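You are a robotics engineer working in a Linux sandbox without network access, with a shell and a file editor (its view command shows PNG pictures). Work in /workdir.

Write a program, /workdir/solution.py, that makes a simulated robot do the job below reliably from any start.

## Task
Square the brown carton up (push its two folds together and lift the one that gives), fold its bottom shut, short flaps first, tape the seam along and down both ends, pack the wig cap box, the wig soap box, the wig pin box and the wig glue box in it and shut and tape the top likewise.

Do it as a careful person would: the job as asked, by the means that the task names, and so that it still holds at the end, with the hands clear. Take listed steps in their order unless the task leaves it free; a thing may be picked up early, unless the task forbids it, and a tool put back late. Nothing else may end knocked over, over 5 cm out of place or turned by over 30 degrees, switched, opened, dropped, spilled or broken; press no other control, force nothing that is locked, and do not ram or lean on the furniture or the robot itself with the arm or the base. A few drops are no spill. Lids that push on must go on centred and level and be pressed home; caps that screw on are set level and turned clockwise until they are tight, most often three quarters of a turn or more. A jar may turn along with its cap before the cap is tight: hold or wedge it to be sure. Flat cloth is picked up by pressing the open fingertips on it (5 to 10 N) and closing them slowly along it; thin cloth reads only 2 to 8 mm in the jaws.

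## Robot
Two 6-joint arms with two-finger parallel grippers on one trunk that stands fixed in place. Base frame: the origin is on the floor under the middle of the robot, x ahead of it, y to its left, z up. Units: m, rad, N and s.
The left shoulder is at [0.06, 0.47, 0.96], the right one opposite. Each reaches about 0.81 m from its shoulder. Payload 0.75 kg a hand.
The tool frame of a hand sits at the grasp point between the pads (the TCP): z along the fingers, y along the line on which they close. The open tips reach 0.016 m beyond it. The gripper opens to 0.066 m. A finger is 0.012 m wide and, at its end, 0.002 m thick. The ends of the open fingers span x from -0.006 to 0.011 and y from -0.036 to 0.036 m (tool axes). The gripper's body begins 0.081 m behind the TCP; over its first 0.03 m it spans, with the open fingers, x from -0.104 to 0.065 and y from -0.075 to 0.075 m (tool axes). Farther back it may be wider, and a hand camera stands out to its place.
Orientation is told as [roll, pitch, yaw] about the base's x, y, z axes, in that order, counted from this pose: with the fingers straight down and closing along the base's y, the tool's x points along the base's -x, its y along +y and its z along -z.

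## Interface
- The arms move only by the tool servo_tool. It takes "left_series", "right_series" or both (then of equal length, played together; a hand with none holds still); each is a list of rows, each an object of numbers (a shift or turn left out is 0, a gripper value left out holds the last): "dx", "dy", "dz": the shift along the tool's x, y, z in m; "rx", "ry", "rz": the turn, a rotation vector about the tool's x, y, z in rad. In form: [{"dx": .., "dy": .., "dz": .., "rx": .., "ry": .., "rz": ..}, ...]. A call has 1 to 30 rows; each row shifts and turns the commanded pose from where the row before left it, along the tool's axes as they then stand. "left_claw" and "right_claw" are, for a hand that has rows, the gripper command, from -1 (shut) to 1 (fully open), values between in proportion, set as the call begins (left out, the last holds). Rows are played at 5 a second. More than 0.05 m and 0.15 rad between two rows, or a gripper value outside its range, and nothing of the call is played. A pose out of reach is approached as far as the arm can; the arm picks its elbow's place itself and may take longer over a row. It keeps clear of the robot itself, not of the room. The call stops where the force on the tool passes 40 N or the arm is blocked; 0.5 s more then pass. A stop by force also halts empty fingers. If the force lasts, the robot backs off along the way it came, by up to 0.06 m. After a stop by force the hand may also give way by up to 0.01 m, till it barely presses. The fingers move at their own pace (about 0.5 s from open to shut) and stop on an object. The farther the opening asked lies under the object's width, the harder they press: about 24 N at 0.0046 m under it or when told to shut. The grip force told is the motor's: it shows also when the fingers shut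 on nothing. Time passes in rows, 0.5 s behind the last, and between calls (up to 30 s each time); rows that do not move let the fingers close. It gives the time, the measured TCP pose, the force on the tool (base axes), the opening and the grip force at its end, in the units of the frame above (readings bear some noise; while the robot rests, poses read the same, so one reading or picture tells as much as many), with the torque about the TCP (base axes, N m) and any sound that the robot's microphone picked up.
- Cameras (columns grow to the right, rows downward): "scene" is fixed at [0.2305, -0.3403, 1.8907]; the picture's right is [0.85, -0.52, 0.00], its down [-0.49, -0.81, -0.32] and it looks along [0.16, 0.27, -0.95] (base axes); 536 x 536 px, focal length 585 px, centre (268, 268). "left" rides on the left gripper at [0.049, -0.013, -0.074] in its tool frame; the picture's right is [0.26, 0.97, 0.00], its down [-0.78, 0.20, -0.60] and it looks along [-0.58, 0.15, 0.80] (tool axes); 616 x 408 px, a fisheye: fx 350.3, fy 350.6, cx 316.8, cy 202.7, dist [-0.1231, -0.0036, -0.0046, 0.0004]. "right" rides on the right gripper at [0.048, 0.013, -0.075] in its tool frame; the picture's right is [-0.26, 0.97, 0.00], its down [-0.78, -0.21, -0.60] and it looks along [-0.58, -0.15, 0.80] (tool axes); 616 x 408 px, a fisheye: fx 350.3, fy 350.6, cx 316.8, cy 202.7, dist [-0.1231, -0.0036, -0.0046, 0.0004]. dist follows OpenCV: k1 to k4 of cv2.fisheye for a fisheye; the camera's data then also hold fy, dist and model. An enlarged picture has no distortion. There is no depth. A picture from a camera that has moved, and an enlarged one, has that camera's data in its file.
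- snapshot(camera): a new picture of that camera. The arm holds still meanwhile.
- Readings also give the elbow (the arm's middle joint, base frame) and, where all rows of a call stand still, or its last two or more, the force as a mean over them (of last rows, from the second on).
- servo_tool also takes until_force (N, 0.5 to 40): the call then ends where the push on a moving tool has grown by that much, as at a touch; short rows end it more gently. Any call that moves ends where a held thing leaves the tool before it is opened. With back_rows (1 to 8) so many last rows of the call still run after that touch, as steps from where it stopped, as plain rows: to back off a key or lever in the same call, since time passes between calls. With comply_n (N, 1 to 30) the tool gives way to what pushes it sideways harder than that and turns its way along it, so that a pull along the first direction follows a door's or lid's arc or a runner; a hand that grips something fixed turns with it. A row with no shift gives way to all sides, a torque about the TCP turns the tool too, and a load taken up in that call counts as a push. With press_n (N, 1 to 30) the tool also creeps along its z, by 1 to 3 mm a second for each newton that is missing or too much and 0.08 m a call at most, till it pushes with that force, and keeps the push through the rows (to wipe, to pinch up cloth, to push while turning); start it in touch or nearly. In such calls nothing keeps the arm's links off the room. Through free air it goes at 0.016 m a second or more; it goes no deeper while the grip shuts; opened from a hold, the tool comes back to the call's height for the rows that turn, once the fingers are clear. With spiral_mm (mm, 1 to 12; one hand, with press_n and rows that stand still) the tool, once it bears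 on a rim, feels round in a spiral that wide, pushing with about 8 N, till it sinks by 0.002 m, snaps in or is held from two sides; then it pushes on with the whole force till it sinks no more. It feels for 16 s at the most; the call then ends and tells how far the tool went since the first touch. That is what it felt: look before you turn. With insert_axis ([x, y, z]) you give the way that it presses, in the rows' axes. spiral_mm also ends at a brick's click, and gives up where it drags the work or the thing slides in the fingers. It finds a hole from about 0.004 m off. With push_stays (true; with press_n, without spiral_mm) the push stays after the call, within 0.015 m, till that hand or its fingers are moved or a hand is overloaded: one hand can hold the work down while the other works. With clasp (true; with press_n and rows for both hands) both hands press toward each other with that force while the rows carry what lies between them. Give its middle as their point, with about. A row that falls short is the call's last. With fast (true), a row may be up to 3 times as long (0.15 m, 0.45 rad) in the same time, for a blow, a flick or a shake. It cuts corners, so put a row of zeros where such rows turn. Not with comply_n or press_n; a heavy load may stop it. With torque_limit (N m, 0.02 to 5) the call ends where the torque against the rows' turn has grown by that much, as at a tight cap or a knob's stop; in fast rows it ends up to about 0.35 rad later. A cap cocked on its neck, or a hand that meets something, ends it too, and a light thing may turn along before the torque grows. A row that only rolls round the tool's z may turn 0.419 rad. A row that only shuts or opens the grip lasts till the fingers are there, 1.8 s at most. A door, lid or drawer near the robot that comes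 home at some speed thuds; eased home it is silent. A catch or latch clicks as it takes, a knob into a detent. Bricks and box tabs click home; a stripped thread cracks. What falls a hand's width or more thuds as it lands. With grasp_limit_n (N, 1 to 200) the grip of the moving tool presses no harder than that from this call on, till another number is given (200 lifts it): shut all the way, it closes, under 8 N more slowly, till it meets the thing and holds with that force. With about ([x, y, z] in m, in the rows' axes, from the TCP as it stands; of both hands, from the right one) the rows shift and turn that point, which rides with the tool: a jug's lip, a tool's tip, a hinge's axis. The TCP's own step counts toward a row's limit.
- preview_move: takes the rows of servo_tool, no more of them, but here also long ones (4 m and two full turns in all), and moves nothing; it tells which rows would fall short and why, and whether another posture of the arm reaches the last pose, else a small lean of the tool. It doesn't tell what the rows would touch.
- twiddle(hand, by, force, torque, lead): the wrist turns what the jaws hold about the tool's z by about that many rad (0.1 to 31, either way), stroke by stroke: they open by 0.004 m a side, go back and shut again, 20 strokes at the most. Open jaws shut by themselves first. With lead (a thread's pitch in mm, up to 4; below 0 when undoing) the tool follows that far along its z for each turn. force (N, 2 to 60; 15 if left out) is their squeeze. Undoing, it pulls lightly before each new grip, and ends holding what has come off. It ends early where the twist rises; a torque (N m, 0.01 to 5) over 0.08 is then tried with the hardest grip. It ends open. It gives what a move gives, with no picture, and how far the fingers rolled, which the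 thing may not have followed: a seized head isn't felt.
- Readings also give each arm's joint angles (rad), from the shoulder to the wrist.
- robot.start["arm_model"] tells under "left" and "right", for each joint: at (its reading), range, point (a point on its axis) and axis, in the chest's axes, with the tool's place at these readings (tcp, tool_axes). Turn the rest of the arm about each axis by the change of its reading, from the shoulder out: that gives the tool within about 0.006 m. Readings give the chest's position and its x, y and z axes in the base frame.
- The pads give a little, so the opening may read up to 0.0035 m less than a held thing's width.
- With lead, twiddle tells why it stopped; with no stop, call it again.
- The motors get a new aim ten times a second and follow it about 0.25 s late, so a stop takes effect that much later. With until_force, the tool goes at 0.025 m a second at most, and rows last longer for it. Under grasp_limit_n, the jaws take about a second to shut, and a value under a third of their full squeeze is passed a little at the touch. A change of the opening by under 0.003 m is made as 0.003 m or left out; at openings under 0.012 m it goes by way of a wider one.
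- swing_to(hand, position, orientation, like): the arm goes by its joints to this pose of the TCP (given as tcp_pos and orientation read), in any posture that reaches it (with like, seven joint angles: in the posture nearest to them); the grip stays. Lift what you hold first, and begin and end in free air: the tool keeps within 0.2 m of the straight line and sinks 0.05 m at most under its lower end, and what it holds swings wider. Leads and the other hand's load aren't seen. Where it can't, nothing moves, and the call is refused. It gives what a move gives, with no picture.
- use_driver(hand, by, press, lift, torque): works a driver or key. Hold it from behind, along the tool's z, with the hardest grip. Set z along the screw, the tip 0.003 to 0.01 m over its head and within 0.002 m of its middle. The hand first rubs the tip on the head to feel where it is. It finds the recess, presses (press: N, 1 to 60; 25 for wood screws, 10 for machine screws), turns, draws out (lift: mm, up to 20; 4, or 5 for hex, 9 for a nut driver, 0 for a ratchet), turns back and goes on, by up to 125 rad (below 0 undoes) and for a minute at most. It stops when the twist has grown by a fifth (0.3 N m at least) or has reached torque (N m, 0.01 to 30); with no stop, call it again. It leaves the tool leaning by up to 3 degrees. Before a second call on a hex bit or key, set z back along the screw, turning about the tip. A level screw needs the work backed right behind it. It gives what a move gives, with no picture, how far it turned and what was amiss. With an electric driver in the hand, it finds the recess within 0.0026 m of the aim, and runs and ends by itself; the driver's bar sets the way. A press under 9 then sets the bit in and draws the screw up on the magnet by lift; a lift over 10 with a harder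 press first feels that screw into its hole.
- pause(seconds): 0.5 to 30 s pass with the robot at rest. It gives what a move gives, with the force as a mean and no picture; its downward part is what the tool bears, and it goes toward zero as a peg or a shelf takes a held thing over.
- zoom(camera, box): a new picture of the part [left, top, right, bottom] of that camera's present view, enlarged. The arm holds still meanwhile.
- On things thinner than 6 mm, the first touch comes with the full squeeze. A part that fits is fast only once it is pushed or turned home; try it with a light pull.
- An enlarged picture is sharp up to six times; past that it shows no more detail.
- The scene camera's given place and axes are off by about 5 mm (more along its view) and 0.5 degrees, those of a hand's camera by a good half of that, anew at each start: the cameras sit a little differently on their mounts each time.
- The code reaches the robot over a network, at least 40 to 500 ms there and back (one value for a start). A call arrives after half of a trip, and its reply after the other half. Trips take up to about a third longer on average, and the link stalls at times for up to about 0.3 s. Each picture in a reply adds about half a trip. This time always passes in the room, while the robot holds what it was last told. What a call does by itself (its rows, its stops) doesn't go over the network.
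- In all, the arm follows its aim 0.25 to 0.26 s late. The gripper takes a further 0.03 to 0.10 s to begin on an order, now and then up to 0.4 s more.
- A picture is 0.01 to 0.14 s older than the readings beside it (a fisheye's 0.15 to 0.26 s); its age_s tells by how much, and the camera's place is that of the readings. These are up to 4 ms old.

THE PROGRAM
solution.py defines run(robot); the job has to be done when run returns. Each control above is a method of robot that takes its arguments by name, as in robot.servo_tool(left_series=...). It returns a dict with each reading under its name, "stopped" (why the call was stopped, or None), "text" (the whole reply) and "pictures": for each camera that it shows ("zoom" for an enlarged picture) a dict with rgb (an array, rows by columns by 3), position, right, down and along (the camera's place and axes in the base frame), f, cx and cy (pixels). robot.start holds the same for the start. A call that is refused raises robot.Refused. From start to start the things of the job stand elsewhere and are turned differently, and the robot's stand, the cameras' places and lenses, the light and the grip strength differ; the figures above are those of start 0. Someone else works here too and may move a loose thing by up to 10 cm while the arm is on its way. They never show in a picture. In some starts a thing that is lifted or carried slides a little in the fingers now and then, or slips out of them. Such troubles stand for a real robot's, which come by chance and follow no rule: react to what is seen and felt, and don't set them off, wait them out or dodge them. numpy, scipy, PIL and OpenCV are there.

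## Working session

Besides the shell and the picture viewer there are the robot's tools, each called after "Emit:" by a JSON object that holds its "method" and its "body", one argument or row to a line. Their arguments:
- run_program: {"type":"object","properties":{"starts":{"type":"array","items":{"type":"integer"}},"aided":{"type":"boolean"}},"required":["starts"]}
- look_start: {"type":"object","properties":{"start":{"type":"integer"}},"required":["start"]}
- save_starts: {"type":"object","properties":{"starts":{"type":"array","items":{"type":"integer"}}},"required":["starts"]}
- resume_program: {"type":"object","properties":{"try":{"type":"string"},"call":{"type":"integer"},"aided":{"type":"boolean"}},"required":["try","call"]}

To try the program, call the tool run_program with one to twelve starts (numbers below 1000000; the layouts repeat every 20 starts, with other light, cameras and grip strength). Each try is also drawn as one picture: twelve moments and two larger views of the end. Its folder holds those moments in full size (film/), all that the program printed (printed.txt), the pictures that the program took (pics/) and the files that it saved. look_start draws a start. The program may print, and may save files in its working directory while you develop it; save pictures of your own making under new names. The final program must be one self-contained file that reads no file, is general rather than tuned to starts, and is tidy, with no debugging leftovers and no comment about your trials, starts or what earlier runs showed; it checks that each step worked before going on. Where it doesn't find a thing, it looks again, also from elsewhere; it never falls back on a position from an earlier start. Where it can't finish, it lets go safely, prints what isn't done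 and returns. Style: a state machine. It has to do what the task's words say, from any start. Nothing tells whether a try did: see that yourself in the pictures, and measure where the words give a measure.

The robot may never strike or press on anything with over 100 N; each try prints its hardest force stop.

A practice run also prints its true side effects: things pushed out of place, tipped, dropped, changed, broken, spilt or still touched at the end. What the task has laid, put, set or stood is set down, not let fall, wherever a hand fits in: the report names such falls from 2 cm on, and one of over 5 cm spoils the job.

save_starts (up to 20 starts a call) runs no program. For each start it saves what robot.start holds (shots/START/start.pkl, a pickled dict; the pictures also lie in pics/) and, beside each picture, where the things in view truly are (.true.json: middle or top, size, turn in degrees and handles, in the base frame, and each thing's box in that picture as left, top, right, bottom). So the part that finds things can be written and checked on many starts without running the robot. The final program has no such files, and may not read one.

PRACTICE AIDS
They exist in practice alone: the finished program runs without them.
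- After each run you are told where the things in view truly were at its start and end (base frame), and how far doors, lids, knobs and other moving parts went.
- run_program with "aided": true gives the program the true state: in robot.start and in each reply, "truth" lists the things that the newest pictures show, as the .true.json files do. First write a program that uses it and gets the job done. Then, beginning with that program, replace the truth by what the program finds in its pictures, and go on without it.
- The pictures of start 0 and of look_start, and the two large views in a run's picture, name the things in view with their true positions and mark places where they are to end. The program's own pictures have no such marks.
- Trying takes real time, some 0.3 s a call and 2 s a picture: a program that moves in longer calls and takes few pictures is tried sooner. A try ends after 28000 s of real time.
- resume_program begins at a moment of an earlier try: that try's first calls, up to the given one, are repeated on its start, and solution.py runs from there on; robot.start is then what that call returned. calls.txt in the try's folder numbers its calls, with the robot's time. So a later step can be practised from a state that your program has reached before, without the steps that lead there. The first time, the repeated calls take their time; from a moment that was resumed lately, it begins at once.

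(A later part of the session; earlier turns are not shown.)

View /tmp/m.png

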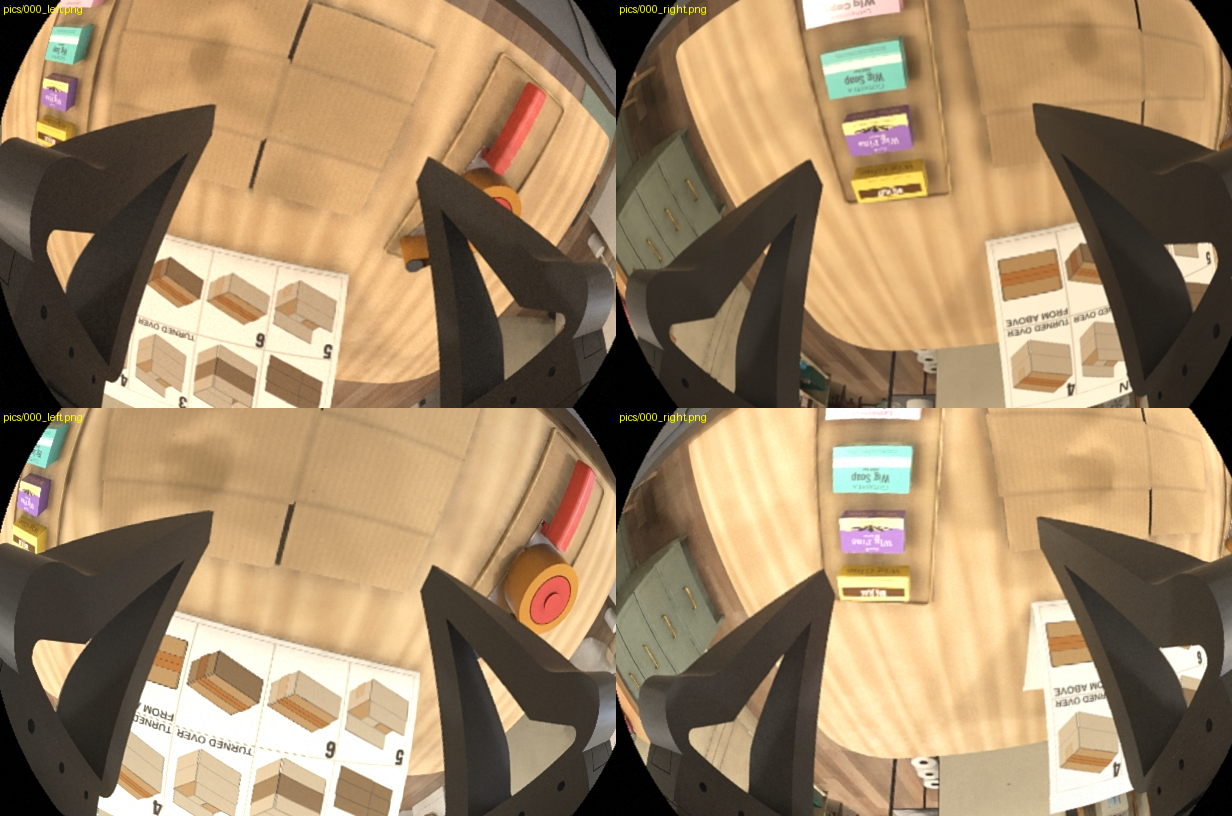

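```bash
cd /workdir; ls; ls src exp tools; wc -l src/*.py
```

```text
exp
pics
runs
shots
solution.py
src
start0
tools
exp:
c1.py
c2.py
dev.py
dev2.py
e1.py
e2.py
e3.py
e4.py
e5.py
e6.py
e7.py
e8.py
e9.py
f1.py
f2.py
f3.py
g1.py
g2.py
g3.py
g4.py
h1.py
ident.py
p1.py
r1.py
r2.py
r3.py
r4.py
t1.py
t10.py
t11.py
t12.py
t13.py
t2.py
t3.py
t4.py
t5.py
t6.py
t7.py
t8.py
t9.py
u1.py
u2.py
v1.py
v2.py

src:
a_base.py
b_arms.py
c_carton.py
d_plan.py
m_hands.py
n_square.py
p_flaps.py
q_tape.py
r_pack.py

tools:
dry.py
dryall.sh
hist.py
last.sh
lay.py
layouts.pkl
layouts.py
leaf.py
mk.py
mont.py
rect.py
seq.py
  137 src/a_base.py
  187 src/b_arms.py
   69 src/c_carton.py
  180 src/d_plan.py
   90 src/m_hands.py
  102 src/n_square.py
  130 src/p_flaps.py
  194 src/q_tape.py
  178 src/r_pack.py
 1267 total
```

```bash
cd /workdir; cat src/a_base.py src/b_arms.py
```

```text
import numpy as np
import cv2
from scipy.optimize import least_squares
from scipy.spatial.transform import Rotation

X, Y, Z = np.eye(3)
HANDS = ("left", "right")
SIDE = {"left": 1.0, "right": -1.0}
DOWN = np.diag([-1.0, 1.0, -1.0])
rad = np.radians


# ---------------------------------------------------------------- geometry

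def unit(v):
    v = np.asarray(v, float)
    return v / (np.linalg.norm(v, axis=-1, keepdims=True) + 1e-12)


def rot(axis, angle=1.0):
    return cv2.Rodrigues(np.asarray(axis, float) * angle)[0]


def rotvec(R):
    return Rotation.from_matrix(R).as_rotvec()


def pose(p=(0, 0, 0), R=None):
    T = np.eye(4)
    T[:3, 3] = p
    if R is not None:
        T[:3, :3] = R
    return T


def inv(T):
    return pose(-T[:3, :3].T @ T[:3, 3], T[:3, :3].T)


def apply(T, points):
    return np.asarray(points, float) @ T[:3, :3].T + T[:3, 3]


def shifted(T, d):
    return pose(T[:3, 3] + d, T[:3, :3])


def aim(along, closing):
    """Tool axes with the fingers along one direction, closing as nearly as can be along another."""
    z = unit(along)
    y = unit(closing - z * (z @ closing))
    return np.column_stack([np.cross(y, z), y, z])


def blend(A, B, t):
    turn = rotvec(A[:3, :3].T @ B[:3, :3])
    return pose(A[:3, 3] * (1 - t) + B[:3, 3] * t, A[:3, :3] @ rot(turn, t))


def gap(A, B):
    return np.linalg.norm(A[:3, 3] - B[:3, 3]), np.linalg.norm(rotvec(A[:3, :3].T @ B[:3, :3]))


def wrap(a, period=2 * np.pi):
    return (a + period / 2) % period - period / 2


# ---------------------------------------------------------------- arm kinematics

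UPPER, ELBOW_SET, FOREARM, HAND = 0.3, 0.06, 0.3, 0.2
Q_LOW = np.array([-3.05, -1.81, 0.04, -3.05, -1.83, -3.05])
Q_HIGH = np.array([3.05, 1.22, 3.10, 3.05, 2.19, 3.05])
STRETCHED = 0.5


def shoulder(hand):
    return np.array([0.06, 0.47 * SIDE[hand], 0.96])


def forward(hand, q):
    """Tool pose for six joint angles, all counted as on the right arm."""
    base = rot(Z, q[0])
    fore = base @ rot(Y, q[1] + q[2])
    R = fore @ rot(Z, q[3]) @ rot(Y, q[4]) @ rot(Z, q[5])
    elbow = shoulder(hand) + base @ rot(Y, q[1]) @ [ELBOW_SET, 0, UPPER]
    return pose(elbow + FOREARM * fore[:, 2] + HAND * R[:, 2], R)


def inverse(hand, T, near):
    """Joint angles for a tool pose, in the wrist posture nearest to the given angles."""
    w = T[:3, 3] - HAND * T[:3, 2] - shoulder(hand)
    upper, bend = np.hypot(UPPER, ELBOW_SET), np.arctan2(ELBOW_SET, UPPER)
    elbow = np.arccos(np.clip((w @ w - upper ** 2 - FOREARM ** 2) / (2 * upper * FOREARM), -1, 1))
    lean = np.arctan2(np.hypot(w[0], w[1]), w[2])
    lean -= np.arctan2(FOREARM * np.sin(elbow), upper + FOREARM * np.cos(elbow))
    arm = [np.arctan2(w[1], w[0]), lean - bend, elbow + bend]
    M = (rot(Z, arm[0]) @ rot(Y, arm[1] + arm[2])).T @ T[:3, :3]
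    options = []
    for s in (1, -1):
        wrist = [np.arctan2(s * M[1, 2], s * M[0, 2]), s * np.arccos(np.clip(M[2, 2], -1, 1)),
                 np.arctan2(s * M[2, 1], -s * M[2, 0])]
        q = np.array(arm + wrist)
        options.append(near + wrap(q - near))
    return min(options, key=lambda q: np.abs(q - near).sum())


def follow(hand, q, path):
    """The postures that an arm goes through along a path, beginning with the given one."""
    joints = [q]
    for T in path:
        joints.append(inverse(hand, T, joints[-1]))
    return np.array(joints)


def room(q):
    """How far a posture keeps from the ends of the joints and from a stretched elbow."""
    return min((q - Q_LOW).min(), (Q_HIGH - q).min(), q[2] - STRETCHED)


def read_pose(reply, hand):
    R = Rotation.from_euler("xyz", reply[hand + "_orientation"]).as_matrix() @ DOWN
    return pose(reply[hand + "_tcp_pos"], R)


def read_joints(reply, hand):
    s = -SIDE[hand]
    return np.array(reply[hand + "_joint angles"])[[0, 1, 3, 4, 5, 6]] * [s, 1, 1, s, 1, s]


def rows_for(start, path):
    rows = []
    for T in path:
        step = inv(start) @ T
        values = np.r_[step[:3, 3], rotvec(step[:3, :3])]
        rows.append(dict(zip(("dx", "dy", "dz", "rx", "ry", "rz"), map(float, values))))
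        start = T
    return rows


# ---------------------------------------------------------------- motion

STIFFNESS = np.array([140.0, 110.0, 380.0, 60.0, 120.0, 20.0])
JAW = 0.066
TIP = 0.016
TABLE = 0.74


class Trouble(Exception):
    """A step did not work out."""


def yielding(hand, q, T):
    """How far each joint sags under the arm's weight, and how far its friction holds it back."""
    base, top = rot(Z, q[0]), shoulder(hand)
    out = base[:, 0]
    elbow = top + base @ rot(Y, q[1]) @ [ELBOW_SET, 0, UPPER]
    wrist, palm = T[:3, 3] - HAND * T[:3, 2], T[:3, 3] - 0.1 * T[:3, 2]
    fore = base @ rot(Y, q[1] + q[2])
    droop = np.cross(T[:3, 2], -Z)
    at_shoulder = ((palm - top) + 0.8 * (wrist - top) + 0.9 * (elbow - top)) @ out
    at_elbow = ((palm - elbow) + 0.6 * (wrist - elbow)) @ out
    sag = [0, 1 + 22.5 * at_shoulder, 14 * at_elbow, 6.5 * droop @ fore[:, 2], 4 * droop @ (fore @ rot(Z, q[3]))[:, 1], 0]
    friction = [3, 6.4 + 14.5 * abs(at_shoulder), 4.6 + 7 * abs(at_elbow), 4.5, 4, 3]
    return np.array(sag) / 1000, np.array(friction) / 1000


def torques(hand, q, T, force):
    """The joint torques with which the tool exerts a force."""
    base, top, tip = rot(Z, q[0]), shoulder(hand), T[:3, 3]
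    elbow = top + base @ rot(Y, q[1]) @ [ELBOW_SET, 0, UPPER]
    wrist, fore = tip - HAND * T[:3, 2], base @ rot(Y, q[1] + q[2])
    axes = [Z, base[:, 1], base[:, 1], fore[:, 2], (fore @ rot(Z, q[3]))[:, 1], T[:3, 2]]
    return np.array([a @ np.cross(tip - p, force) for a, p in zip(axes, [top, top, elbow, wrist, wrist, wrist])])


class Arm:
    """What was commanded of one arm, and where it was read to be."""

    def __init__(self, hand):
        self.hand = hand
        self.lead = np.zeros(6)
        self.trim = np.zeros(6)
        self.push = np.zeros(3)
        self.sent = self.goal = self.q = None

    def read(self, reply):
        self.at = read_pose(reply, self.hand)
        self.joints = inverse(self.hand, self.at, read_joints(reply, self.hand))
        self.width = reply[self.hand + "_grip_width"]
        self.force = np.array(reply[self.hand + "_contact_force"])

    def command_for(self, T):
        """The pose to ask for so that the arm, held back by its friction, comes to T."""
        q = inverse(self.hand, T, self.q)
        sag, self.friction = yielding(self.hand, q, T)
        self.lead = np.clip(self.lead + 5.0 * (q - self.q), -self.friction, self.friction)
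        self.trim *= np.exp(-np.abs(q - self.q).max() / 0.3)
        self.q, self.goal = q, T
        give = torques(self.hand, q, T, self.push) / STIFFNESS
        return forward(self.hand, q - sag + give + self.lead + self.trim)

    def restart(self, sent):
        """Go on from where the arm is, given what it was last commanded."""
        self.sent, self.goal, self.q = sent, self.at, self.joints
        self.lead, self.trim, self.push = np.zeros(6), np.zeros(6), np.zeros(3)

    def yield_to(self, T):
        """Take the pose at which the arm has been stopped for its goal."""
        self.goal, self.q, self.lead = T, inverse(self.hand, T, self.q), np.zeros(6)

    def miss(self):
        return self.at[:3, 3] - self.goal[:3, 3]


class Body:
    """Both arms, moved along paths that are given in the base frame."""

    def __init__(self, robot):
        self.robot = robot
        self.arms = {hand: Arm(hand) for hand in HANDS}
        self.take(robot.start)

    def __getitem__(self, hand):
        return self.arms[hand]

    def take(self, reply):
        self.reply = reply
        for arm in self.arms.values():
            arm.read(reply)
        return reply

    def swing(self, hand, T, like=None):
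        """Go by the joints to a pose; afterwards the commanded pose is known exactly."""
        arm = self[hand]
        q = inverse(hand, T, arm.joints if like is None else like)
        sent = forward(hand, q - yielding(hand, q, T)[0])
        s = -SIDE[hand]
        angles = Rotation.from_matrix(sent[:3, :3] @ DOWN).as_euler("xyz")
        self.take(self.robot.swing_to(hand=hand, position=sent[:3, 3].tolist(), orientation=angles.tolist(),
                                      like=np.insert(q * [s, 1, 1, s, 1, s], 2, 0.0).tolist()))
        arm.restart(sent)

    def play(self, commands, claws, **options):
        """Send commanded poses as rows, with more rows put in where a step is too long for one."""
        legs = {hand: list(zip([self[hand].sent] + path, path)) for hand, path in commands.items()}
        parts = [int(max(max(d / 0.045, a / 0.14) for d, a in (gap(*leg) for leg in step))) + 1 for step in zip(*legs.values())]
        commands = {hand: [blend(A, B, (k + 1) / n) for (A, B), n in zip(legs[hand], parts) for k in range(n)] for hand in legs}
        count = sum(parts)
        for first in range(0, count, 30):
            call = dict(options)
            for hand, path in commands.items():
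                arm, part = self[hand], path[first:first + 30]
                call[hand + "_series"] = rows_for(arm.sent, part)
                arm.sent = part[-1]
                if hand in claws:
                    call[hand + "_claw"] = float(np.clip(2 * claws[hand] / JAW - 1, -1, 1))
            if self.take(self.robot.servo_tool(**call))["stopped"]:
                for hand in commands:
                    arm = self[hand]
                    arm.restart(forward(hand, arm.joints - yielding(hand, arm.joints, arm.at)[0]))
                raise Trouble("the move was stopped: %s" % self.reply["stopped"])

    def move(self, speed=0.12, claws=None, push=None, rows=1, **paths):
        """Run hands through equally many poses, in step with each other.

        push gives the force that a hand is to exert: one for the end of its path, or one for each pose.
        """
        paths = {h: [self[h].goal] + (p if isinstance(p, list) else [p]) for h, p in paths.items()}
        legs = len(next(iter(paths.values()))) - 1
        cost = [max(max(d / (0.2 * speed), a / min(0.1, speed)) for d, a in (gap(p[i], p[i + 1]) for p in paths.values()))
                for i in range(legs)]
        marks = np.r_[0, np.cumsum(np.array(cost) + 1e-6)]
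        for slower in (1, 2, 4):
            shares = np.linspace(0, 1, slower * max(int(np.ceil(marks[-1])), rows) + 1)[1:]
            places = np.interp(shares * marks[-1], marks, np.arange(legs + 1))
            steps = np.minimum(places.astype(int), legs - 1)
            tracks = {h: [blend(p[i], p[i + 1], at - i) for i, at in zip(steps, places)] for h, p in paths.items()}
            joints = np.array([follow(hand, self[hand].q, track) for hand, track in tracks.items()])
            jump = np.abs(np.diff(joints, axis=1)).max()
            if jump < 0.3:
                break
        if jump > 0.45 or min(room(q) for q in joints[:, 1:].reshape(-1, 6)) < 0:
            raise Trouble("an arm can't go through its path")
        commands = {}
        for hand, track in tracks.items():
            arm = self[hand]
            forces = np.vstack([arm.push, (push or {}).get(hand, arm.push)])
            commands[hand] = []
            for at, T in zip(places if len(forces) > 2 else shares, track):
                arm.push = np.array([np.interp(at, np.arange(len(forces)), f) for f in forces.T])
                commands[hand].append(arm.command_for(T))
        self.play(commands, claws or {})

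    def settle(self, *hands, within=0.0015, tries=3):
        """Work off what the free hands still lack of their goals."""
        for _ in range(tries):
            commands = {}
            for hand in hands:
                arm = self[hand]
                if np.linalg.norm(arm.miss()) > within:
                    lack = arm.q - arm.joints
                    turned = (lack * arm.lead < 0) & (np.abs(lack) > 0.002)
                    arm.trim += np.clip(lack, -0.03, 0.03) * np.where(turned, 0.5, 1.0)
                    arm.lead = np.where(turned, np.sign(lack) * arm.friction * 0.8, arm.lead)
                    commands[hand] = [arm.command_for(arm.goal)] * 2
            if not commands:
                return
            self.play(commands, {})

    def grip(self, rows=4, limit=None, **widths):
        options = {} if limit is None else {"grasp_limit_n": limit}
        self.play({hand: [self[hand].sent] * rows for hand in widths}, widths, **options)

    def touch(self, hand, way, most, first=0.004, step=0.004, lag=0.0035):
        """Creep on until the hand stays behind its goal; returns the pose at which it bears."""
        arm = self[hand]
        start, slack, gone = arm.goal, arm.miss() @ way, first
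        while gone < most + step:
            self.move(0.03, **{hand: shifted(start, way * gone)})
            if arm.miss() @ way < min(slack, 0.0) - lag:
                reached = (arm.at[:3, 3] - start[:3, 3]) @ way
                return shifted(start, way * reached)
            gone += step
        return None
```

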